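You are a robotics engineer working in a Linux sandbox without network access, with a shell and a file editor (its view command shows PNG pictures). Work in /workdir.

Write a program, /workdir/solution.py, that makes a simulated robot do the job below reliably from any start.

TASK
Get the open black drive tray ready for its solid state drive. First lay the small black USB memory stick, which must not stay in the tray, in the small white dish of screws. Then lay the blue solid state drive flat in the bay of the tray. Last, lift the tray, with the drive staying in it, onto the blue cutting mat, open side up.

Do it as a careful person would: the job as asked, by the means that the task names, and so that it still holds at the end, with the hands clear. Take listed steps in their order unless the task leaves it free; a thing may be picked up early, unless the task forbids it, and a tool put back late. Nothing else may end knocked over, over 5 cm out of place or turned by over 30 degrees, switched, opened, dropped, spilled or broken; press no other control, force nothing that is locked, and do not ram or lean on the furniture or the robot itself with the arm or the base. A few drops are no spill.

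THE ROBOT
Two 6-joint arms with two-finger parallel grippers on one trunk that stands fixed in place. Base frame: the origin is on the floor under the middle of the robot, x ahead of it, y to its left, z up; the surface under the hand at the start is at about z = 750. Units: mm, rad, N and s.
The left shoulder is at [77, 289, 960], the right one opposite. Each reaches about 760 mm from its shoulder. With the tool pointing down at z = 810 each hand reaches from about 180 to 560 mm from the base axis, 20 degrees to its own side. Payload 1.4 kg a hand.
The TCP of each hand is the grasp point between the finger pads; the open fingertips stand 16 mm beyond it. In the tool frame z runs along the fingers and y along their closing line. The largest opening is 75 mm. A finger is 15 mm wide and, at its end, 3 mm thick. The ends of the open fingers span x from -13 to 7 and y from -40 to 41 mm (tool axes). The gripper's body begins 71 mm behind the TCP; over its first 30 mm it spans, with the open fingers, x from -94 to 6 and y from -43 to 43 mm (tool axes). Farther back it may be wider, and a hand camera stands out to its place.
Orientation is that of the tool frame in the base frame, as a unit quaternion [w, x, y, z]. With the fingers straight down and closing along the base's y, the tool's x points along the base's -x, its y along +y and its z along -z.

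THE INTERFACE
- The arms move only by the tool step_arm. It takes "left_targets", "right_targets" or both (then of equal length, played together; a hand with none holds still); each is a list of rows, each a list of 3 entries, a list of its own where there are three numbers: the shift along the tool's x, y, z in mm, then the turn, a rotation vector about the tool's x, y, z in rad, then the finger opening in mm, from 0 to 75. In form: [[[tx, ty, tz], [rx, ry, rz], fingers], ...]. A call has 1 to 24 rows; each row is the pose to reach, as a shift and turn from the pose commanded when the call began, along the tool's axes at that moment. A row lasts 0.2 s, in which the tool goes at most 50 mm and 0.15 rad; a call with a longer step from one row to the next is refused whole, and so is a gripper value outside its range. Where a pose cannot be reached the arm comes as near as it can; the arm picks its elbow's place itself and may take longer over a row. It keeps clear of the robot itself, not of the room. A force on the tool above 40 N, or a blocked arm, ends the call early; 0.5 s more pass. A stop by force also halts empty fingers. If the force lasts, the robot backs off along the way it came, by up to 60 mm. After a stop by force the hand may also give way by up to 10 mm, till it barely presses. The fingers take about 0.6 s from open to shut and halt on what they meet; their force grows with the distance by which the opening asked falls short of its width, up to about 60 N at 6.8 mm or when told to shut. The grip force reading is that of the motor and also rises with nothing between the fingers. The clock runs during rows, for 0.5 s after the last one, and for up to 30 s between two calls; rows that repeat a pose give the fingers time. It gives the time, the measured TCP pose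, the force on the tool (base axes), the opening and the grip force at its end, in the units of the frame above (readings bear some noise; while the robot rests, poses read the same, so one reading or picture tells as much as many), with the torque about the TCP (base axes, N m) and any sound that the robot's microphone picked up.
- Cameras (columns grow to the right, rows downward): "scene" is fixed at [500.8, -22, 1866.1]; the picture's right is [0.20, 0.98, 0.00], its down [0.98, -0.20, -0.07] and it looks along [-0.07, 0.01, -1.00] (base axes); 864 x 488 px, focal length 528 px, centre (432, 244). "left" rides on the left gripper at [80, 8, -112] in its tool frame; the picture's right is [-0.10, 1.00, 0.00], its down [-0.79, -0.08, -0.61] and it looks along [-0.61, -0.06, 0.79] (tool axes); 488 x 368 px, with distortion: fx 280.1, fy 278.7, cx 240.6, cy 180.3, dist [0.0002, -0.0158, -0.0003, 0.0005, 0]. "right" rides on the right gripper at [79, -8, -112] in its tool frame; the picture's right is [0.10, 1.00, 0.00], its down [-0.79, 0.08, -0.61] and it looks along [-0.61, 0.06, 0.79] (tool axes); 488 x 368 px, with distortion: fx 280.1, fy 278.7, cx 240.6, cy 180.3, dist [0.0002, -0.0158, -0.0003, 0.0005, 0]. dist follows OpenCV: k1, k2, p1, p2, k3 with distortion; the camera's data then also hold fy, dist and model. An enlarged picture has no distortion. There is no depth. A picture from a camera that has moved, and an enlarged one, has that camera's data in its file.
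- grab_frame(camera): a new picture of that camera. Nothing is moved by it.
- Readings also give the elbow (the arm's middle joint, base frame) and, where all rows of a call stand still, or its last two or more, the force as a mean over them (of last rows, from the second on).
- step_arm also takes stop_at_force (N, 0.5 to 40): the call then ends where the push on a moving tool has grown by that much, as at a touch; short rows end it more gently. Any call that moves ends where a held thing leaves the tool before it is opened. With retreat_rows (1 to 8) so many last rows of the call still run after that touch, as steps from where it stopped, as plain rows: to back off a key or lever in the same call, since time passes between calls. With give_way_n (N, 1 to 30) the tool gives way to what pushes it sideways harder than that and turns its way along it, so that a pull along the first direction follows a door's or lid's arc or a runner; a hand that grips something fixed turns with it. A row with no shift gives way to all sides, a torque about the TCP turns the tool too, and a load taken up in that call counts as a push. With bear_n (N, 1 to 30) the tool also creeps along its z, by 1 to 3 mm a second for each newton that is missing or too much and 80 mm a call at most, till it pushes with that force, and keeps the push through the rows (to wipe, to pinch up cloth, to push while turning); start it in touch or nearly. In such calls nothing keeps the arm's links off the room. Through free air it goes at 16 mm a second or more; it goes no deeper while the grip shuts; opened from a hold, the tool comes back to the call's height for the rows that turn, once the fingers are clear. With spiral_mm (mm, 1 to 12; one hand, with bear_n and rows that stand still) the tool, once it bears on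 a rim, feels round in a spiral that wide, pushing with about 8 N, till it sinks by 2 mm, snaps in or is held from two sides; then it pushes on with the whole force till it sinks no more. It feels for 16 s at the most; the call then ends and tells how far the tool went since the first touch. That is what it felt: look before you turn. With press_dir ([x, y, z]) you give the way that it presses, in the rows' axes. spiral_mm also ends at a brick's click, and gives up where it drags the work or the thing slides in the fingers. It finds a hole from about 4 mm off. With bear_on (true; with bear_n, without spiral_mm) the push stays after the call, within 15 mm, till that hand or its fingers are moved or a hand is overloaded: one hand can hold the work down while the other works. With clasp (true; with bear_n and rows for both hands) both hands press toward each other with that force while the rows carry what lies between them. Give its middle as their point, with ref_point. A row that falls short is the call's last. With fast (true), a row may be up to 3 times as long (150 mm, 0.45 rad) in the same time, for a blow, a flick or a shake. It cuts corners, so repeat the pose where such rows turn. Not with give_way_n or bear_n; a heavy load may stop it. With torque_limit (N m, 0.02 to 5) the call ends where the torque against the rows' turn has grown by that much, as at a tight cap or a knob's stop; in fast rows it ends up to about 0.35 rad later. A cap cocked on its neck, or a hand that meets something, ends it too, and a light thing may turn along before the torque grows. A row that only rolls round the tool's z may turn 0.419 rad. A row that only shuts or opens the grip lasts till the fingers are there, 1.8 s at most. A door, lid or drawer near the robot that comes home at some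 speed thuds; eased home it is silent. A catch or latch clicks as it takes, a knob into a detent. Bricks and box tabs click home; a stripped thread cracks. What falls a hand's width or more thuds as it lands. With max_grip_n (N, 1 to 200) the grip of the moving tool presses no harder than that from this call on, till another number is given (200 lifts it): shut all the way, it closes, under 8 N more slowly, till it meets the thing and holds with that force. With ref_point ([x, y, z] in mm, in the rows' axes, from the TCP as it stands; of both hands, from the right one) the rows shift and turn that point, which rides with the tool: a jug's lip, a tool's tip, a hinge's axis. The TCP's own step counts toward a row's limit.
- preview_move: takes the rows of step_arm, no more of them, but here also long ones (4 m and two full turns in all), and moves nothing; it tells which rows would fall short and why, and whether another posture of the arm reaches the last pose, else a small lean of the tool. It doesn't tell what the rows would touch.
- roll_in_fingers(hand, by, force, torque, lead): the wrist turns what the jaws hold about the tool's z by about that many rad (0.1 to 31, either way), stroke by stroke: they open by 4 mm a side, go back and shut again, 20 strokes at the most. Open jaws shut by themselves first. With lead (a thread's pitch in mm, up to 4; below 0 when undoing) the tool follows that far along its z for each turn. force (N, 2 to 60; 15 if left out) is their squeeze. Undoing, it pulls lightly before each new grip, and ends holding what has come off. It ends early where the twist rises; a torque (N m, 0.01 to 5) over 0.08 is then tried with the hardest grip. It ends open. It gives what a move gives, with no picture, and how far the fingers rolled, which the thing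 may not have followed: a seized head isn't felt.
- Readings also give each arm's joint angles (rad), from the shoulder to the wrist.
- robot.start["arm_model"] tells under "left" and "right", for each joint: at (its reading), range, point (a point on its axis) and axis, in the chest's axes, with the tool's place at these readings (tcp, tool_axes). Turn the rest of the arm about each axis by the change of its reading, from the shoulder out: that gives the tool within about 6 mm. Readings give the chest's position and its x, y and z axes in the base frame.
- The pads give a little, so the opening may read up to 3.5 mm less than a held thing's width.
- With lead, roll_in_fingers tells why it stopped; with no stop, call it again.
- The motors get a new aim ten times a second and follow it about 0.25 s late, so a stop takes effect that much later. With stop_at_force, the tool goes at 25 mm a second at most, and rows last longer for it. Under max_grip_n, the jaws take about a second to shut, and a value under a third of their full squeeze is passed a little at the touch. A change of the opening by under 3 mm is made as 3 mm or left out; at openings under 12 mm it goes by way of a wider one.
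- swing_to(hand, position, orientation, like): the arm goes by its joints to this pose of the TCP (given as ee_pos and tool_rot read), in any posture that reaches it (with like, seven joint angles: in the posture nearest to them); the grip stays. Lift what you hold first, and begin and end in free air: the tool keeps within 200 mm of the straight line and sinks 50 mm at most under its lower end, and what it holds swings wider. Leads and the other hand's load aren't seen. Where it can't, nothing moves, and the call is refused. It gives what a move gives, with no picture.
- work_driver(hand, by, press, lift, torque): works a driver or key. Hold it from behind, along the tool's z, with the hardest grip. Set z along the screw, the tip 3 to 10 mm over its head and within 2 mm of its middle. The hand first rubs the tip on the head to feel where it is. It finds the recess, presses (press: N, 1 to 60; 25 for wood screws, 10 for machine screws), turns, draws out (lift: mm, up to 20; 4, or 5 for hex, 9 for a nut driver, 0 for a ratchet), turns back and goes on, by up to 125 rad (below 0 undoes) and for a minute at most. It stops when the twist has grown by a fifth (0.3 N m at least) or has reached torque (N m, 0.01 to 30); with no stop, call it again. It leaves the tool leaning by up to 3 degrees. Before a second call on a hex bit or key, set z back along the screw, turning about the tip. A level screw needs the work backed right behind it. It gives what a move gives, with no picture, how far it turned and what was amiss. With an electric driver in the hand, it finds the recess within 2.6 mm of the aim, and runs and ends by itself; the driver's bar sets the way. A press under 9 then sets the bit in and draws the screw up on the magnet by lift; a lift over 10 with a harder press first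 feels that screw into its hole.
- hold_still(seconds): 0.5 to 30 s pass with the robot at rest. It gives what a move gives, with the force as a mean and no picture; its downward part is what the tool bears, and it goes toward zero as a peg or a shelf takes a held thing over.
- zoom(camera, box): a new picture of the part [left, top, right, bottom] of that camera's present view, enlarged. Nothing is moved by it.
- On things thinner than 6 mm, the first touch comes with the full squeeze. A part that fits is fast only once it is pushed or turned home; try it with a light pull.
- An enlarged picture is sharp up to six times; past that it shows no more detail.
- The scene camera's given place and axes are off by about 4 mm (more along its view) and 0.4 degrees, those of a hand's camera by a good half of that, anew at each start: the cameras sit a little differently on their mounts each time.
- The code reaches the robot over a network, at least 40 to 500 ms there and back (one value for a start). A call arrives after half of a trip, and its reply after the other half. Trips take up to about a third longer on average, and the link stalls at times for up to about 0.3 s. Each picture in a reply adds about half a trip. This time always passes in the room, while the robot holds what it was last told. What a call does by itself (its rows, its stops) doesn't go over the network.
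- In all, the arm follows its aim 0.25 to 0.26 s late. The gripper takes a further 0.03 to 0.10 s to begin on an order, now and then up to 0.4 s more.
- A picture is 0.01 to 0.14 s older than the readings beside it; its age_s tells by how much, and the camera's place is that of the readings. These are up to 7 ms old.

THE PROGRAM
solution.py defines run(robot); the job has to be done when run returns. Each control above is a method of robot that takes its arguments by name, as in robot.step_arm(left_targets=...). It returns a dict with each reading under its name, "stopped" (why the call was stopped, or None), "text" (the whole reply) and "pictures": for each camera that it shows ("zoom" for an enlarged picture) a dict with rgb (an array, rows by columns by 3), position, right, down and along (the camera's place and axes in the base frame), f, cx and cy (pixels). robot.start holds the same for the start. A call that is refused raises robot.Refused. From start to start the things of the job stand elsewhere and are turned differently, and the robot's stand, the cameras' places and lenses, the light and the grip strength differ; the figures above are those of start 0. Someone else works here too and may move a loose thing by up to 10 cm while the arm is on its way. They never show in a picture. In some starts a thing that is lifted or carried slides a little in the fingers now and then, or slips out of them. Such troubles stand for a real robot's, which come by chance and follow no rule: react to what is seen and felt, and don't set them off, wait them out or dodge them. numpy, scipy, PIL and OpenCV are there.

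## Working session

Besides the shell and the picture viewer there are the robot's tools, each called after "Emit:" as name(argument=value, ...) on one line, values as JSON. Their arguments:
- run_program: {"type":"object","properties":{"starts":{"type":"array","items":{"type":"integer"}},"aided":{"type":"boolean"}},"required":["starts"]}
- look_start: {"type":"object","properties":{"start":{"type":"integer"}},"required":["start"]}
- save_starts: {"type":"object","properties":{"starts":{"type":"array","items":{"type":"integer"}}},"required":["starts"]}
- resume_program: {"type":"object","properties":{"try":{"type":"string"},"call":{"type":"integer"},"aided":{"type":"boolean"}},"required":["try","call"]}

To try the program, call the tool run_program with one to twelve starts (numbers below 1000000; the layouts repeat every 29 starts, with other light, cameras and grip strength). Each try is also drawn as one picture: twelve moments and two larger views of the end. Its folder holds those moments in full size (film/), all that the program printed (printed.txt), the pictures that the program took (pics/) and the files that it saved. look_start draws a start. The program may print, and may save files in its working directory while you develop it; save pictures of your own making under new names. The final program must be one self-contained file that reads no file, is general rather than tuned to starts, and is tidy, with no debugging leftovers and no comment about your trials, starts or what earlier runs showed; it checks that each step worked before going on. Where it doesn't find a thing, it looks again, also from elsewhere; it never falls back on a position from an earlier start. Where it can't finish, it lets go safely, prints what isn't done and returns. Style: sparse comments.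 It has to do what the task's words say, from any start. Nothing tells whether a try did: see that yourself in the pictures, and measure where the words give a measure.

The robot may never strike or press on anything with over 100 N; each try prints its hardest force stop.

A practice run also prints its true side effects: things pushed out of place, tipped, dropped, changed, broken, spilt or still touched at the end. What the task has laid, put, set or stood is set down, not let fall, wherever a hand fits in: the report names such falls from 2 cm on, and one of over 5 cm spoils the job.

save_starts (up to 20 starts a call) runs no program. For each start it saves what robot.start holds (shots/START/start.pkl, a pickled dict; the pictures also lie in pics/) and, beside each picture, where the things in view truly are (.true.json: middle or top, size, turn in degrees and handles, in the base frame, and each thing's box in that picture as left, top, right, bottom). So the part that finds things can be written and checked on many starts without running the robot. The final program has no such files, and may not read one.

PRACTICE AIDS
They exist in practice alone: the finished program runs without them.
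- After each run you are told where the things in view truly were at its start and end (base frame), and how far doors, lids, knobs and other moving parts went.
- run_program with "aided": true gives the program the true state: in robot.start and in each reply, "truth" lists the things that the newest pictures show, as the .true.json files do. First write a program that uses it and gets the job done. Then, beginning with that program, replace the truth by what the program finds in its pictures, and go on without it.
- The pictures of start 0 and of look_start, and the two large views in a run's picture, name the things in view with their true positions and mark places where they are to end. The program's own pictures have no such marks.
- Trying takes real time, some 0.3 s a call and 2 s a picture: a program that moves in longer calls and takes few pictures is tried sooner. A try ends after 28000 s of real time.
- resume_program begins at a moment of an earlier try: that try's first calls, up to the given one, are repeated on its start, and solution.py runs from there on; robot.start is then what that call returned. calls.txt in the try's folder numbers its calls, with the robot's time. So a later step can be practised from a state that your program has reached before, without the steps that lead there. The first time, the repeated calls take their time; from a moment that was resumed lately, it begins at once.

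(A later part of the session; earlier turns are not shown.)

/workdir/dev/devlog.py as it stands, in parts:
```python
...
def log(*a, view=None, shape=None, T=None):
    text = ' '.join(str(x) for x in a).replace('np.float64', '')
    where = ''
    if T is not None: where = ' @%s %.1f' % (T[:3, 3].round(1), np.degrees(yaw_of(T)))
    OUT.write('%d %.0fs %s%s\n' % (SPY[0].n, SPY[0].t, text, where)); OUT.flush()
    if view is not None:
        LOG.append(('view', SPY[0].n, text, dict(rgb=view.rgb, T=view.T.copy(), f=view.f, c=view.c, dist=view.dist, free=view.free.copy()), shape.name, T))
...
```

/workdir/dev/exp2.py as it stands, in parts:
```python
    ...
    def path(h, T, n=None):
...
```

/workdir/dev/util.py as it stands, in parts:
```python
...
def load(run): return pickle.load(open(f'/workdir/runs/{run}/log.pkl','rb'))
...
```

Emit:
run_program(starts=[1,2,3,4,5,6], aided=true)

```text
start 1: the program ran to its end; ended at 397 s after 220 calls; force stops 0; side effects: none; picture: runs/009_start1/film.png
truly, at the start (base frame, mm): usb stick middle [264.0, 64.0, 759.0], turned -177.0 degrees; white screw dish top [342.0, -90.0, 751.0], turned 144.0 degrees; solid state drive middle [381.0, 328.0, 753.0], turned -178.0 degrees; black enclosure tray bay top [264.0, 68.0, 755.0], turned 93.0 degrees; enclosure tray middle [263.0, 84.0, 766.0], turned 93.0 degrees; blue cutting mat top [650.0, 0.0, 753.0], turned -90.0 degrees; drive screw middle [325.0, -69.0, 754.0], turned -79.0 degrees; drive screw middle [318.0, -82.0, 755.0], turned -128.0 degrees; drive screw middle [335.0, -78.0, 754.0], turned 39.0 degrees; drive screw middle [330.0, -93.0, 754.0], turned -3.0 degrees; drive screw middle [352.0, -87.0, 755.0], turned -178.0 degrees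; screw dish middle [342.0, -90.0, 756.0], turned 144.0 degrees; drive screw middle [344.0, -98.0, 754.0], turned -14.0 degrees; drive screw middle [369.0, -99.0, 754.0], turned -107.0 degrees; drive screw middle [358.0, -113.0, 755.0], turned 171.0 degrees; hard drive middle [535.0, 425.0, 763.0], turned -86.0 degrees
truly, at the end (base frame, mm): usb stick middle [348.0, -93.0, 760.0], turned 142.0 degrees; white screw dish top [342.0, -90.0, 751.0], turned 144.0 degrees; solid state drive middle [646.0, 124.0, 761.0], turned 179.0 degrees; black enclosure tray bay top [648.0, 124.0, 758.0], turned 179.0 degrees; enclosure tray middle [632.0, 125.0, 769.0], turned 179.0 degrees; blue cutting mat top [650.0, 0.0, 753.0], turned -90.0 degrees; hard drive middle [535.0, 425.0, 763.0], turned -86.0 degrees; hard drive middle [525.0, 620.0, 763.0], turned -95.0 degrees; square usb plug middle [546.0, -481.0, 756.0], turned 160.0 degrees; screwdriver middle [574.0, -348.0, 757.0], turned -153.0 degrees
truly, parts that move: screw box lid turns from 0 (shut) to 150 (open) degrees: -0 at the start, -0 to -0 on the way, -0 at the end; grey enclosure power switch turns from -12 (shut) to 12 (open) degrees: -12 at the start, -12 to -12 on the way, -12 at the end; black enclosure power switch turns from -12 (shut) to 12 (open) degrees: -12 at the start, -12 to -12 on the way, -12 at the end
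the tray is not where it was
the tray is not where it was

start 2: the program ran to its end; ended at 187 s after 138 calls; force stops 0; side effects: none; picture: runs/009_start2/film.png
truly, at the start (base frame, mm): usb stick middle [408.0, 51.0, 759.0], turned 11.0 degrees; white screw dish top [480.0, -195.0, 751.0], turned 168.0 degrees; solid state drive middle [370.0, 234.0, 753.0], turned -31.0 degrees; black enclosure tray bay top [409.0, 47.0, 755.0], turned -79.0 degrees; enclosure tray middle [412.0, 31.0, 766.0], turned -79.0 degrees; blue cutting mat top [700.0, -100.0, 753.0], turned -90.0 degrees; black enclosure power switch middle [438.0, -60.0, 767.0], turned to -12.0 degrees (shut -12.0, open 12.0); screw dish middle [480.0, -195.0, 756.0], turned 168.0 degrees; hard drive middle [585.0, 325.0, 763.0], turned -86.0 degrees
truly, at the end (base frame, mm): usb stick middle [479.0, -196.0, 762.0], turned -13.0 degrees; white screw dish top [480.0, -195.0, 751.0], turned 168.0 degrees; solid state drive middle [674.0, -170.0, 761.0], turned -120.0 degrees; black enclosure tray bay top [679.0, -166.0, 758.0], turned -120.0 degrees; enclosure tray middle [671.0, -181.0, 769.0], turned -120.0 degrees; blue cutting mat top [700.0, -100.0, 753.0], turned -90.0 degrees; hard drive middle [575.0, 520.0, 763.0], turned -95.0 degrees; screwdriver middle [624.0, -448.0, 757.0], turned -153.0 degrees; square usb plug middle [596.0, -581.0, 756.0], turned 160.0 degrees
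truly, parts that move: black enclosure power switch turns from -12 (shut) to 12 (open) degrees: -12 at the start, -12 to -12 on the way, -12 at the end; grey enclosure power switch turns from -12 (shut) to 12 (open) degrees: -12 at the start, -12 to -12 on the way, -12 at the end

start 3: the program ran to its end; ended at 298 s after 237 calls; force stops 1, the hardest at 40 N; side effects: none; picture: runs/009_start3/film.png
truly, at the start (base frame, mm): usb stick middle [431.0, 59.0, 759.0], turned -8.0 degrees; white screw dish top [275.0, -235.0, 751.0], turned -20.0 degrees; solid state drive middle [317.0, 294.0, 753.0], turned -108.0 degrees; black enclosure tray bay top [430.0, 55.0, 755.0], turned -98.0 degrees; enclosure tray middle [428.0, 39.0, 766.0], turned -98.0 degrees; blue cutting mat top [650.0, 0.0, 753.0], turned -90.0 degrees; black enclosure power switch middle [422.0, -56.0, 767.0], turned to -12.0 degrees (shut -12.0, open 12.0); drive screw middle [253.0, -218.0, 755.0], turned 7.0 degrees; drive screw middle [271.0, -228.0, 754.0], turned -178.0 degrees; drive screw middle [247.0, -234.0, 754.0], turned 89.0 degrees; screw dish middle [275.0, -235.0, 756.0], turned -20.0 degrees; drive screw middle [266.0, -241.0, 755.0], turned 18.0 degrees; drive screw middle [285.0, -245.0, 754.0], turned -125.0 degrees; hard drive middle [535.0, 425.0, 763.0], turned -86.0 degrees; cutting mat middle [649.0, 1.0, 751.0], turned -90.0 degrees
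truly, at the end (base frame, mm): usb stick middle [277.0, -236.0, 761.0], turned -53.0 degrees; white screw dish top [275.0, -235.0, 751.0], turned -20.0 degrees; solid state drive middle [601.0, 98.0, 761.0], turned -88.0 degrees; black enclosure tray bay top [598.0, 101.0, 758.0], turned -87.0 degrees; enclosure tray middle [599.0, 85.0, 769.0], turned -87.0 degrees; blue cutting mat top [650.0, 0.0, 753.0], turned -90.0 degrees; drive screw middle [297.0, -250.0, 754.0], turned 116.0 degrees; screw dish middle [275.0, -235.0, 756.0], turned -20.0 degrees; drive screw middle [300.0, -236.0, 755.0], turned 68.0 degrees; drive screw middle [286.0, -229.0, 754.0], turned -167.0 degrees; drive screw middle [253.0, -218.0, 755.0], turned 7.0 degrees; hard drive middle [535.0, 425.0, 763.0], turned -86.0 degrees; hard drive middle [525.0, 620.0, 763.0], turned -95.0 degrees; square usb plug middle [546.0, -481.0, 756.0], turned 160.0 degrees; screwdriver middle [574.0, -348.0, 757.0], turned -153.0 degrees; rubber foot middle [503.0, 775.0, 753.0], turned -90.0 degrees
truly, parts that move: black enclosure power switch turns from -12 (shut) to 12 (open) degrees: -12 at the start, -12 to -12 on the way, -12 at the end; screw box lid turns from 0 (shut) to 150 (open) degrees: -0 at the start, -0 to -0 on the way, -0 at the end
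the left arm stopped short: stopped in row 3 (left hand): the force on the tool passed its limit at 40 N (the readings are from after the stop); the commanded pose is now the measured one

start 4: the program ran to its end; ended at 195 s after 126 calls; force stops 0; side effects: none; picture: runs/009_start4/film.png
truly, at the start (base frame, mm): usb stick middle [285.0, -69.0, 759.0], turned 142.0 degrees; white screw dish top [366.0, -305.0, 751.0], turned -79.0 degrees; solid state drive middle [292.0, 202.0, 753.0], turned -51.0 degrees; black enclosure tray bay top [287.0, -66.0, 755.0], turned 52.0 degrees; enclosure tray middle [297.0, -53.0, 766.0], turned 52.0 degrees; blue cutting mat top [650.0, -100.0, 753.0], turned -90.0 degrees; drive screw middle [352.0, -281.0, 754.0], turned 30.0 degrees; drive screw middle [369.0, -278.0, 755.0], turned -52.0 degrees; black enclosure power switch middle [349.0, 26.0, 767.0], turned to -12.0 degrees (shut -12.0, open 12.0); drive screw middle [357.0, -301.0, 755.0], turned -41.0 degrees; drive screw middle [370.0, -298.0, 754.0], turned 123.0 degrees; screw dish middle [366.0, -305.0, 756.0], turned -79.0 degrees; drive screw middle [377.0, -311.0, 754.0], turned 134.0 degrees; drive screw middle [362.0, -319.0, 754.0], turned 176.0 degrees; drive screw middle [365.0, -332.0, 754.0], turned 58.0 degrees; drive screw middle [378.0, -328.0, 755.0], turned 9.0 degrees
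truly, at the end (base frame, mm): usb stick middle [366.0, -305.0, 762.0], turned 101.0 degrees; white screw dish top [366.0, -305.0, 751.0], turned -79.0 degrees; solid state drive middle [597.0, -178.0, 761.0], turned 90.0 degrees; black enclosure tray bay top [594.0, -178.0, 758.0], turned -91.0 degrees; enclosure tray middle [594.0, -194.0, 769.0], turned -91.0 degrees; blue cutting mat top [650.0, -100.0, 753.0], turned -90.0 degrees; drive screw middle [365.0, -332.0, 754.0], turned 58.0 degrees; screw dish middle [366.0, -305.0, 756.0], turned -79.0 degrees; hard drive middle [525.0, 520.0, 763.0], turned -95.0 degrees; square usb plug middle [546.0, -581.0, 756.0], turned 160.0 degrees; screwdriver middle [574.0, -448.0, 757.0], turned -153.0 degrees; hard drive middle [535.0, 325.0, 763.0], turned -86.0 degrees
truly, parts that move: black enclosure power switch turns from -12 (shut) to 12 (open) degrees: -12 at the start, -12 to -12 on the way, -12 at the end; grey enclosure power switch turns from -12 (shut) to 12 (open) degrees: -12 at the start, -12 to -12 on the way, -12 at the end

start 5: the program ran to its end; ended at 256 s after 179 calls; force stops 0; side effects: none; picture: runs/009_start5/film.png
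truly, at the start (base frame, mm): usb stick middle [320.0, -24.0, 759.0], turned -35.0 degrees; white screw dish top [284.0, -288.0, 751.0], turned 59.0 degrees; solid state drive middle [225.0, 139.0, 753.0], turned 111.0 degrees; black enclosure tray bay top [318.0, -27.0, 755.0], turned -125.0 degrees; enclosure tray middle [309.0, -40.0, 766.0], turned -125.0 degrees; blue cutting mat top [650.0, -50.0, 753.0], turned -90.0 degrees; drive screw middle [303.0, -269.0, 754.0], turned -164.0 degrees; drive screw middle [290.0, -263.0, 755.0], turned 148.0 degrees; drive screw middle [296.0, -280.0, 754.0], turned -45.0 degrees; drive screw middle [280.0, -277.0, 754.0], turned -88.0 degrees; screw dish middle [284.0, -288.0, 756.0], turned 59.0 degrees; drive screw middle [288.0, -298.0, 755.0], turned 98.0 degrees; drive screw middle [277.0, -291.0, 754.0], turned -98.0 degrees; drive screw middle [263.0, -306.0, 755.0], turned 87.0 degrees; drive screw middle [278.0, -315.0, 754.0], turned 169.0 degrees; black enclosure power switch middle [261.0, -122.0, 767.0], turned to -12.0 degrees (shut -12.0, open 12.0)
truly, at the end (base frame, mm): usb stick middle [281.0, -291.0, 762.0], turned -119.0 degrees; white screw dish top [284.0, -288.0, 751.0], turned 59.0 degrees; solid state drive middle [593.0, -125.0, 761.0], turned 88.0 degrees; black enclosure tray bay top [590.0, -125.0, 758.0], turned -93.0 degrees; enclosure tray middle [589.0, -141.0, 769.0], turned -93.0 degrees; blue cutting mat top [650.0, -50.0, 753.0], turned -90.0 degrees; screw dish middle [284.0, -288.0, 756.0], turned 59.0 degrees; hard drive middle [525.0, 570.0, 763.0], turned -95.0 degrees; square usb plug middle [546.0, -531.0, 756.0], turned 160.0 degrees; hard drive middle [535.0,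 375.0, 763.0], turned -86.0 degrees; screwdriver middle [574.0, -398.0, 757.0], turned -153.0 degrees
truly, parts that move: black enclosure power switch turns from -12 (shut) to 12 (open) degrees: -12 at the start, -12 to -12 on the way, -12 at the end

start 6: the program ran to its end; ended at 219 s after 171 calls; force stops 0; side effects: none; picture: runs/009_start6/film.png
truly, at the start (base frame, mm): usb stick middle [288.0, -10.0, 759.0], turned 106.0 degrees; white screw dish top [338.0, -349.0, 751.0], turned 10.0 degrees; solid state drive middle [347.0, 326.0, 753.0], turned 51.0 degrees; black enclosure tray bay top [291.0, -8.0, 755.0], turned 16.0 degrees; enclosure tray middle [307.0, -4.0, 766.0], turned 16.0 degrees; blue cutting mat top [650.0, -50.0, 753.0], turned -90.0 degrees; drive screw middle [361.0, -337.0, 755.0], turned 98.0 degrees; drive screw middle [344.0, -338.0, 754.0], turned -137.0 degrees; drive screw middle [331.0, -345.0, 754.0], turned -148.0 degrees; screw dish middle [338.0, -349.0, 756.0], turned 10.0 degrees; drive screw middle [365.0, -351.0, 754.0], turned 147.0 degrees; drive screw middle [352.0, -353.0, 754.0], turned -95.0 degrees; drive screw middle [333.0, -358.0, 755.0], turned 48.0 degrees; hard drive middle [535.0, 375.0, 763.0], turned -86.0 degrees; cutting mat middle [649.0, -49.0, 751.0], turned -90.0 degrees; screwdriver middle [574.0, -398.0, 757.0], turned -153.0 degrees
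truly, at the end (base frame, mm): usb stick middle [337.0, -350.0, 762.0], turned 8.0 degrees; white screw dish top [338.0, -349.0, 751.0], turned 10.0 degrees; solid state drive middle [600.0, -116.0, 761.0], turned -90.0 degrees; black enclosure tray bay top [600.0, -116.0, 758.0], turned -90.0 degrees; enclosure tray middle [600.0, -132.0, 769.0], turned -90.0 degrees; blue cutting mat top [650.0, -50.0, 753.0], turned -90.0 degrees; drive screw middle [313.0, -362.0, 754.0], turned 119.0 degrees; screw dish middle [338.0, -349.0, 756.0], turned 10.0 degrees; drive screw middle [361.0, -337.0, 755.0], turned 98.0 degrees; hard drive middle [525.0, 570.0, 763.0], turned -95.0 degrees; hard drive middle [535.0, 375.0, 763.0], turned -86.0 degrees; square usb plug middle [546.0, -531.0, 756.0], turned 160.0 degrees; screwdriver middle [574.0, -398.0, 757.0], turned -153.0 degrees; rubber foot middle [503.0, 725.0, 753.0], turned -90.0 degrees; rubber foot middle [503.0, 745.0, 753.0], turned -90.0 degrees; plastic backing card middle [520.0, 735.0, 750.0], turned 0.0 degrees
truly, parts that move: black enclosure power switch turns from -12 (shut) to 12 (open) degrees: -12 at the start, -12 to -12 on the way, -12 at the end; screw box lid turns from 0 (shut) to 150 (open) degrees: -0 at the start, -0 to -0 on the way, -0 at the end
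```

```bash
cd /workdir; grep -v -E ' (gap|area|close) ' runs/009_start3/dev.txt | cut -c1-150 | sed -n '22,100p'
```

```text
64 75s sweep dish 0.46 @[324.  295.4 740.9] -110.6
66 78s sweep dish 0.51 @[553.8 431.3 752.5] -179.6
68 81s sweep dish 0.32 @[417.6  30.  767.4] 169.6
70 83s sweep dish 0.45 @[418.   30.4 745.9] -101.4
73 93s sweep dish 0.61 @[ 273.3 -240.   753.1] 160.4
74 93s sight dish 0.91 shift [-0.2 -0.3  0.5] tilt [0.2 0.1] @[ 273.1 -240.3  753.6] 160.4
75 98s inside stick 0.63 [-3.  -0.9  4.8] @[ 276.6 -240.1  758.5] -50.0
76 98s inside drive 0.05 [ 7.  19.9  5. ] @[450.8  40.8 741.2] -98.4
79 98s plan drive left 0.47 pitch 0 at [319. 290. 767.] -108 to [432.  51. 772.] -98 ease 1.0
82 107s calibrate left 0.87 [-1.5  1.  -0.6] @[-1.5  1.  -0.6] -0.0
84 112s sight drive 0.98 shift [-0.2  3.3 -1.1] tilt [-0.2  0.4] @[319.2 292.9 748.9] -110.3
86 114s sight drive 0.95 shift [-1.2 -0.6 -0. ] tilt [0. 0.] @[317.6 293.1 748.9] -110.3
86 114s miss 25 [2.8 0.9 0.6] z 748.9
92 120s sight drive 0.93 shift [ 0.3 -1.1  0.4] tilt [-0.1 -0.1] @[317.9 292.  749.3] -110.5
92 120s miss 9 [ 1.5 -1.7 -0. ] z 749.3
98 125s sight drive 0.93 shift [ 0.2  1.2 -0. ] tilt [-0.1 -0. ] @[318.  293.2 749.2] -110.3
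98 125s miss 9 [ 0.6  0.4 -0.1] z 749.2
100 127s REPLY stopped in row 3 (left hand): the force on the tool passed its limit at 40 N (the readings are from after the stop); the commanded pose
100 127s PRINT the left arm stopped short: stopped in row 3 (left hand): the force on the tool passed its limit at 40 N (the readings are from after t
101 129s REPLY None {'stops so far': '1, the hardest at 40 N'}
102 134s REPLY None {'stops so far': '1, the hardest at 40 N'}
103 139s REPLY None {'stops so far': '1, the hardest at 40 N'}
115 147s REPLY None {'stops so far': '1, the hardest at 40 N'}
116 147s sweep dish 0.47 @[313.9 298.1 740.9] -110.6
117 150s REPLY None {'stops so far': '1, the hardest at 40 N'}
118 150s sweep dish 0.51 @[555.6 419.9 746.9] -179.3
119 153s REPLY None {'stops so far': '1, the hardest at 40 N'}
120 153s sweep dish 0.36 @[416.   30.8 764.7] -10.1
121 155s REPLY None {'stops so far': '1, the hardest at 40 N'}
122 155s sweep dish 0.45 @[415.3  31.7 745. ] -100.9
123 161s REPLY None {'stops so far': '1, the hardest at 40 N'}
124 165s REPLY None {'stops so far': '1, the hardest at 40 N'}
125 165s sweep dish 0.55 @[ 273.5 -239.7  754.6] 160.3
126 165s sight dish 0.92 shift [-0.  -0.3 -0.4] tilt [ 0.1 -0. ] @[ 273.5 -239.9  754.1] 160.3
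127 170s REPLY None {'stops so far': '1, the hardest at 40 N'}
127 170s inside stick 0.65 [-2.5 -0.   4.8] @[ 276.  -240.8  758.9] -53.3
128 170s inside drive 0.06 [ 4.  19.8  4.9] @[451.2  43.8 741.2] -98.3
129 170s plan drive left 0.47 pitch 0 at [318. 290. 767.] -107 to [432.  51. 772.] -98 ease 1.0
130 176s REPLY None {'stops so far': '1, the hardest at 40 N'}
131 181s REPLY None {'stops so far': '1, the hardest at 40 N'}
132 181s sight drive 0.98 shift [-1.   2.9 -1.3] tilt [0.1 0.1] @[317.4 292.8 748.7] -110.3
133 183s REPLY None {'stops so far': '1, the hardest at 40 N'}
134 183s sight drive 0.95 shift [-1.1  0.6  0.4] tilt [ 0. -0.] @[316.6 293.6 749.1] -110.0
134 183s miss 25 [0.9 0.9 2.2] z 749.1
135 184s REPLY None {'stops so far': '1, the hardest at 40 N'}
136 184s sight drive 0.94 shift [ 0.1 -0.1 -0.1] tilt [-0.1 -0. ] @[316.6 293.5 749. ] -110.0
136 184s miss 9 [ 1.7  0.9 -0.1] z 749.0
137 185s REPLY None {'stops so far': '1, the hardest at 40 N'}
138 186s REPLY None {'stops so far': '1, the hardest at 40 N'}
139 187s REPLY None {'stops so far': '1, the hardest at 40 N'}
140 188s REPLY None {'stops so far': '1, the hardest at 40 N'}
141 189s REPLY None {'stops so far': '1, the hardest at 40 N'}
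142 189s sight drive 0.95 shift [ 0.1 -1.2  0.2] tilt [-0.1 -0.1] @[316.6 292.3 749.2] -110.2
142 189s miss 9 [1.6 4.3 1.8] z 749.2
143 190s REPLY None {'stops so far': '1, the hardest at 40 N'}
144 191s REPLY None {'stops so far': '1, the hardest at 40 N'}
145 192s REPLY None {'stops so far': '1, the hardest at 40 N'}
146 193s REPLY None {'stops so far': '1, the hardest at 40 N'}
147 194s REPLY None {'stops so far': '1, the hardest at 40 N'}
148 194s sight drive 0.93 shift [0.2 1.5 0.3] tilt [ 0.1 -0.1] @[316.8 293.7 749.5] -110.0
148 194s miss 9 [ 1.  -1.3 -1.2] z 749.5
149 195s REPLY None {'stops so far': '1, the hardest at 40 N'}
150 196s REPLY None {'stops so far': '1, the hardest at 40 N'}
151 197s REPLY None {'stops so far': '1, the hardest at 40 N'}
152 198s REPLY None {'stops so far': '1, the hardest at 40 N'}
153 198s sight drive 0.93 shift [-0.3 -0.  -0.3] tilt [0.  0.1] @[316.6 293.7 749.2] -110.0
153 198s miss 9 [ 1.8  0.3 -0.7] z 749.2
154 200s REPLY None {'stops so far': '1, the hardest at 40 N'}
155 201s REPLY None {'stops so far': '1, the hardest at 40 N'}
155 201s down [ 1.6 -1.7 -1.1]
156 202s REPLY None {'stops so far': '1, the hardest at 40 N'}
157 204s REPLY None {'stops so far': '1, the hardest at 40 N'}
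158 204s in hand 0.87 [1.6 0.1 0.3] [-0.  -0.1 -0.1] @[317.2 293.8 793.9] -110.1
159 206s REPLY None {'stops so far': '1, the hardest at 40 N'}
160 211s REPLY None {'stops so far': '1, the hardest at 40 N'}
161 211s in hand 0.98 [-0.  -0.   0.2] [-0. -0.  0.] @[432.5  52.  793.9] -98.7
162 211s sight tray 0.83 shift [-2.5  0.7  1.2] tilt [0.  0.4] @[427.2  35.1 751.2] -101.2
163 212s REPLY None {'stops so far': '1, the hardest at 40 N'}
164 213s REPLY None {'stops so far': '1, the hardest at 40 N'}
```

```bash
cd /workdir; grep -v -E ' (gap) ' runs/009_start1/dev.txt | cut -c1-130 | grep -E 'sight tray|PRINT|plan|tray|sweep' | head -70
```

```text
6 9s area tray [390   0] 0.9 @[258.5  82.1 749.2] 92.8
7 9s close tray 0.94 @[258.3  81.6 752. ] 92.8
7 9s plan stick right 0.83 pitch -8 at [266.  62. 773.] 4 to [341. -95. 776.] -36 ease 1.0
12 27s sight tray 0.9 shift [ 5.  -7.3  2.2] tilt [0.8 2.6] @[263.3  74.3 752.2] 88.7
14 30s sight tray 0.88 shift [ 1.7  0.4 -0.1] tilt [-0.1  0. ] @[266.6  80.  753. ] 88.4
16 32s sight tray 0.88 shift [-1.7  1.   0.2] tilt [-0.1  0.1] @[264.8  81.  753.2] 88.7
48 80s area tray [265.  81.] 0.95 @[258.3  81.6 752. ] 92.8
51 80s plan drive left 0.55 pitch 0 at [376. 325. 767.] 2 to [259.  65. 772.] -87 ease 1.0
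74 128s sight tray 0.0 shift [5.7 7.7 1.4] tilt [ 1.2 -0.1] @[264.   89.4 751.4] 92.7
75 128s sight tray 0.3 shift [ -3.  -25.3   2.9] tilt [1.6 2. ] @[255.3  56.3 752.9] -96.4
75 128s PRINT the tray is not where it was
88 157s area tray [258.  82.] 0.95 @[258.3  81.6 752.1] 92.8
89 157s plan drive left 0.55 pitch 0 at [374. 325. 767.] 2 to [259.  65. 772.] -87 ease 1.0
128 220s sight tray 0.45 shift [ 4.7 21.5  1.3] tilt [2.1 0.6] @[263.  103.1 751.3] 92.5
129 220s sight tray 0.31 shift [ -4.9 -24.4   1.9] tilt [2.5 2.1] @[253.4  57.2 751.9] -97.4
129 220s PRINT the tray is not where it was
142 249s area tray [258.  82.] 0.95 @[258.3  81.6 752. ] 92.8
143 249s plan drive left 0.6 pitch 0 at [396. 379. 767.] 9 to [259.  65. 772.] -87 ease 1.0
163 288s sight tray 0.65 shift [6.  7.6 1.3] tilt [0.3 0.7] @[264.3  89.2 751.3] 93.0
165 291s sight tray 0.69 shift [ 1.   0.7 -0.5] tilt [0.2 0. ] @[265.6  90.8 751.1] 93.3
168 293s sight tray 0.76 shift [-0.4 -0.4 -0.4] tilt [-0.1 -0.3] @[265.4  90.5 750.7] 93.3
182 318s area tray [265.  90.] 0.8 @[258.3  81.5 752. ] 92.8
183 318s plan tray left 2.05 pitch 30 at [310.  90. 781.] -87 to [627. 178. 784.] 0 ease 1.0
186 331s sight tray 0.74 shift [ 4.1  3.7 -2.9] tilt [1.  0.2] @[262.4  85.3 747.1] 92.8
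189 335s sight tray 0.69 shift [ 0.4  1.4 -0.4] tilt [-0.6  0.3] @[265.2  87.2 745.9] 93.4
210 376s area tray [633. 126.] 0.72 @[627.  122.8 753.2] 179.5
211 376s area tray [633. 126.] 0.73 @[626.7 122.5 753.8] 179.7
212 376s close tray 0.72 @[626.7 122.7 753.8] 179.5
213 376s area tray [660   0] 0.75 @[626.8 122.5 753.3] 179.6
214 376s close tray 0.71 @[626.8 122.7 753.6] 179.5
215 376s area tray [390   0] 0.49 @[578.7 122.1 760.6] -0.7
216 376s close tray 0.38 @[578.5 122.5 760.3] -0.9
217 376s area tray [390 330] 0.49 @[528.  438.9 756. ] -86.7
218 376s close tray 0.49 @[530.9 438.3 744.2] 94.0
219 376s area tray [ 390 -330] 0.37 @[ 583.5 -273.1  749.1] -179.4
```

```bash
cd /workdir; cat > dev/moves.py <<'E'
import sys; sys.path.insert(0,'/workdir/dev')
from util import *
run=sorted(glob.glob(f'/workdir/runs/{sys.argv[1]}*'))[-1]; a,b=map(int,sys.argv[2].split('-'))
L=pickle.load(open(run+'/log.pkl','rb')); I=lambda v:' '.join('%4d'%round(x*1000) for x in v)
for e in L:
    if a<=e[1]<=b:
        if e[0]=='call' and e[2]=='step_arm':
            side='left' if 'left_targets' in e[3] else 'right'; r=e[4]
            print(e[1],side[0],len(e[3][side+'_targets']),'last',np.round(e[3][side+'_targets'][-1][0],1),'pos',r[side+'_ee_pos'],'F',r[side+'_ft_force'],r[side+'_finger_gap'],(r['stopped'] or '')[:30])
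        if e[0]=='move':
            _,n,side,q0,a0,q,a1,q1,lag,sag,miss,rows=e
            print('     want',I(q-q0),'| got',I(q1-q0),'| off',I(a1-q1),'| miss',miss.round(1))
E
python3 dev/moves.py 009_start3 85-101; python3 dev/moves.py 009_start3 135-147
```

```text
85 l 7 last [ 0.8 -2.5 77. ] pos [318.5, 294.4, 790.2] F [0.3, -1.0, 1.9] 74.9 
     want  -15  187  146 -340  -12  -64 | got  -18  194  141 -334  -12  -65 | off   -1    1    8    0   -3   -5 | miss [ 0.3 -0.7  0.7]
87 l 3 last [-3.8 -0.  15.3] pos [316.7, 291.9, 775.5] F [0.6, -0.8, 1.2] 74.9 
     want    8   49   25  -82   -6    6 | got   10   44   27  -80  -10    8 | off    7    6    5   -3    0    5 | miss [ 0.9  1.2 -0.6]
88 l 2 last [ 6.4  7.7 -2.7] pos [322.4, 294.1, 776.2] F [-2.5, -0.2, 0.0] 74.9 
     want   -3    5   -2   -3    4   -2 | got   -6    9  -15   -1   10   -6 | off    0    2    0   -4    2   -3 | miss [-4.8 -1.  -1.3]
89 l 2 last [-7.1 -8.1  0.3] pos [315.3, 291.8, 774.1] F [2.3, 0.8, -2.4] 74.9 
     want    4   -4   13   -1   -6    4 | got   10   -6   19   -4   -7   10 | off    4  -15   11   -2   -5    4 | miss [2.3 1.3 0.8]
90 l 2 last [ 6.3  4.6 -1.4] pos [316.8, 294.4, 774.9] F [-0.7, -1.3, -0.4] 74.9 
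     want   -6    1   -7    3    1   -5 | got  -11    1   -6    7    1  -11 | off   -2   -3   -7    4    3   -3 | miss [ 0.8 -1.3 -0. ]
91 l 2 last [-3.6  3.5  0.8] pos [320.2, 291.2, 775.3] F [0.0, 2.1, -1.1] 74.9 
     want    4    0    0   -4    0    5 | got    8    0   -3  -12   -3    8 | off    4    0   -4    1    2    6 | miss [-2.6  1.9 -0.4]
93 l 2 last [-0.9 -6.6 -0.4] pos [316.1, 290.9, 775.0] F [2.5, 0.0, -1.8] 74.9 
     want    5   -1    1    7    0    2 | got    9   -1    3   11   -2    7 | off    0   -6    1    8    2    1 | miss [1.8 1.  0.3]
94 l 2 last [ 5.6  5.6 -1. ] pos [318.5, 294.7, 775.4] F [-0.8, 1.2, -0.7] 74.9 
     want   -4    0   -2   -4    2   -5 | got  -17   -1   -2   -4    0  -17 | off    2   -2   -6   -2    9    2 | miss [-0.6 -2.8 -0.1]
95 l 2 last [-5.5 -0.7  1.8] pos [318.8, 290.1, 775.4] F [-1.9, 1.1, 0.2] 74.9 
     want   13    1    0    0    2   12 | got   22    1    1   -7    6   22 | off    3    5   -7    5    5    4 | miss [-0.9  1.8 -0.1]
96 l 2 last [ 2.2 -4.   0.5] pos [315.8, 292.6, 775.1] F [-1.4, -0.8, 0.8] 74.9 
     want   -9    0   -1    7   -4   -9 | got   -9    2   -2   16   -2   -6 | off   -7    4   -7    7   -6  -11 | miss [ 2.1 -0.7  0.2]
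97 l 2 last [ 0.6  4.7 -2.2] pos [318.3, 292.2, 775.4] F [1.6, -1.5, -1.7] 74.9 
     want   -1   -1    1   -8   -2   -4 | got   -2   -1   -1   -7   -3  -10 | off   -6   -7   -1   -5   -5   -5 | miss [-0.4 -0.3 -0.1]
99 l 3 last [-1.8 -9.1 13.7] pos [315.5, 291.8, 771.7] F [-1.7, -0.2, 8.8] 74.9 
     want    1   33    9  -46   -4    9 | got    7    5   15  -26   -6   17 | off   -7   32    6  -25   -3   -1 | miss [ 2.5  1.4 -5.5]
100 l 3 last [6.  9.6 2.4] pos [315.9, 293.9, 765.6] F [-0.7, -0.2, 1.4] 74.9 stopped in row 3 (left hand): 
101 l 9 last [  -0.3    1.9 -128.7] pos [317.2, 294.0, 889.2] F [-0.4, 0.1, -1.4] 74.9 
     want    0 -338 -235  573    0    0 | got   -1 -329 -240  572    0   -3 | off    1  -17   -4    6    0    3 | miss [-1.3 -0.1  0.8]
135 l 3 last [ 0.4  0.2 13.5] pos [316.6, 293.8, 775.3] F [0.6, 0.2, 2.1] 74.9 
     want   -1   43   23  -76   -8   -2 | got   -2   42   24  -78   -8   -1 | off   -4    7    1    2   -6   -9 | miss [-0.  -0.2 -0.2]
137 l 2 last [-2.5  1.3 -0.9] pos [316.5, 292.5, 775.0] F [-0.4, 0.5, 1.6] 74.9 
     want    6   -1    1   -3   -2    3 | got    9    0    0   -3   -4    7 | off    2    2    2    2   -5   -2 | miss [0.1 1.  0. ]
138 l 2 last [ 4.7 -0.5 -0.7] pos [316.5, 294.6, 774.8] F [0.4, -0.2, 0.2] 74.9 
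     want   -3    0    1    0    1   -4 | got   -6    0    2   -1    4  -13 | off   -5    0    1    2    1   -5 | miss [ 0.1 -1.1  0.2]
139 l 2 last [-4.   5.3 -2.5] pos [316.1, 292.3, 775.0] F [-0.7, 0.7, -1.6] 74.9 
     want    3   -1   -1    0   -3    9 | got    7   -1    0    0   -4   14 | off    1   -3  -10    6   -6    1 | miss [0.5 1.2 0. ]
140 l 2 last [5.4 1.  0.1] pos [320.3, 294.1, 776.3] F [-0.5, -1.3, 0.5] 74.9 
     want   -4    1   -1    0    1   -6 | got  -11    2  -11    2   -1   -8 | off   -2    3   -7    5    5   -8 | miss [-3.7 -0.6 -1.3]
141 l 2 last [-5.1 -8.2  2.5] pos [313.5, 293.6, 773.7] F [1.9, 0.3, -0.8] 74.9 
     want    7   -1   10   -2    3    3 | got    9    0   17   -3    3    2 | off    6   -4    2    2    5    5 | miss [ 3.1 -0.1  1.3]
143 l 2 last [-0.5 10.3 -5.9] pos [318.1, 291.1, 777.3] F [0.8, 1.0, -0.3] 74.9 
     want    7   -2   -9    2   -3    7 | got    8   -8  -14    9   -6    5 | off    5   -5  -11    4    1    7 | miss [-1.5  1.1 -2.1]
144 l 2 last [  2.4 -11.5   8.5] pos [315.5, 294.0, 774.5] F [0.7, 0.3, 1.6] 74.9 
     want   -1    6    5   -7    3    1 | got   -2    7   11  -15   11   10 | off   -2   12    1    2    1   -2 | miss [ 1.1 -1.8  0.7]
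145 l 2 last [-2.8  9.1 -4.5] pos [318.8, 291.3, 776.2] F [-3.1, 0.7, -0.2] 74.9 
     want    1   -1   -6    7   -8   -9 | got    1    3  -18   19  -10  -24 | off    2    3   -5    0   -5    1 | miss [-2.2  0.9 -1. ]
146 l 2 last [ 0.9 -6.3  0.5] pos [314.5, 292.4, 773.8] F [1.8, -0.4, -2.1] 74.9 
     want    0   -3   12  -12    2   15 | got    1   -2   19  -18    2   24 | off    1  -11    6   -4    3    4 | miss [ 2.1 -0.2  1.4]
147 l 2 last [ 2.9  7.5 -4.3] pos [318.8, 292.5, 776.7] F [-1.1, -0.2, -1.5] 74.9 
     want   -1   -1   -7    6    1   -9 | got   -3   -4  -12    9    2  -13 | off   -3   -8   -7    4    2   -3 | miss [-2.2 -0.3 -1.5]
```

```bash
cd /workdir; ls; ls dev runs; wc -l dev/*.py solution.py
```

```text
dev
pics
runs
shots
solution.py
start0
dev:
a.png
arm.py
b.png
build.py
c.png
collect_main.py
devlog.py
exp2.py
exp3.py
exp4.py
fing.pkl
fing.py
fing2.py
fits.pkl
h.png
job.py
kin.py
m0.png
m1.png
m2.png
m3.png
moves.py
nom.pkl
old
shapes.py
show.py
t1.py
t1.txt
t10.py
t11.py
t2.py
t3.py
t4.py
t5.py
t6.py
t7.py
t8.py
t9.py
tplan.py
tplan2.py
track.py
util.py
view.py

runs:
003_start0
004_start1
004_start2
004_start3
004_start4
004_start5
004_start6
005_start2
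006_start7
007_start7
008_start0
009_start1
009_start2
009_start3
009_start4
009_start5
009_start6
   161 dev/arm.py
     9 dev/build.py
    83 dev/collect_main.py
    34 dev/devlog.py
    53 dev/exp2.py
    24 dev/exp3.py
    22 dev/exp4.py
    23 dev/fing.py
    72 dev/fing2.py
   389 dev/job.py
   116 dev/kin.py
    12 dev/moves.py
    99 dev/shapes.py
    20 dev/show.py
    29 dev/t1.py
    38 dev/t10.py
    14 dev/t11.py
    29 dev/t2.py
    10 dev/t3.py
    20 dev/t4.py
    18 dev/t5.py
    16 dev/t6.py
    18 dev/t7.py
    12 dev/t8.py
    16 dev/t9.py
    41 dev/tplan.py
    20 dev/tplan2.py
   140 dev/track.py
    54 dev/util.py
    62 dev/view.py
  1000 solution.py
  2654 total
```

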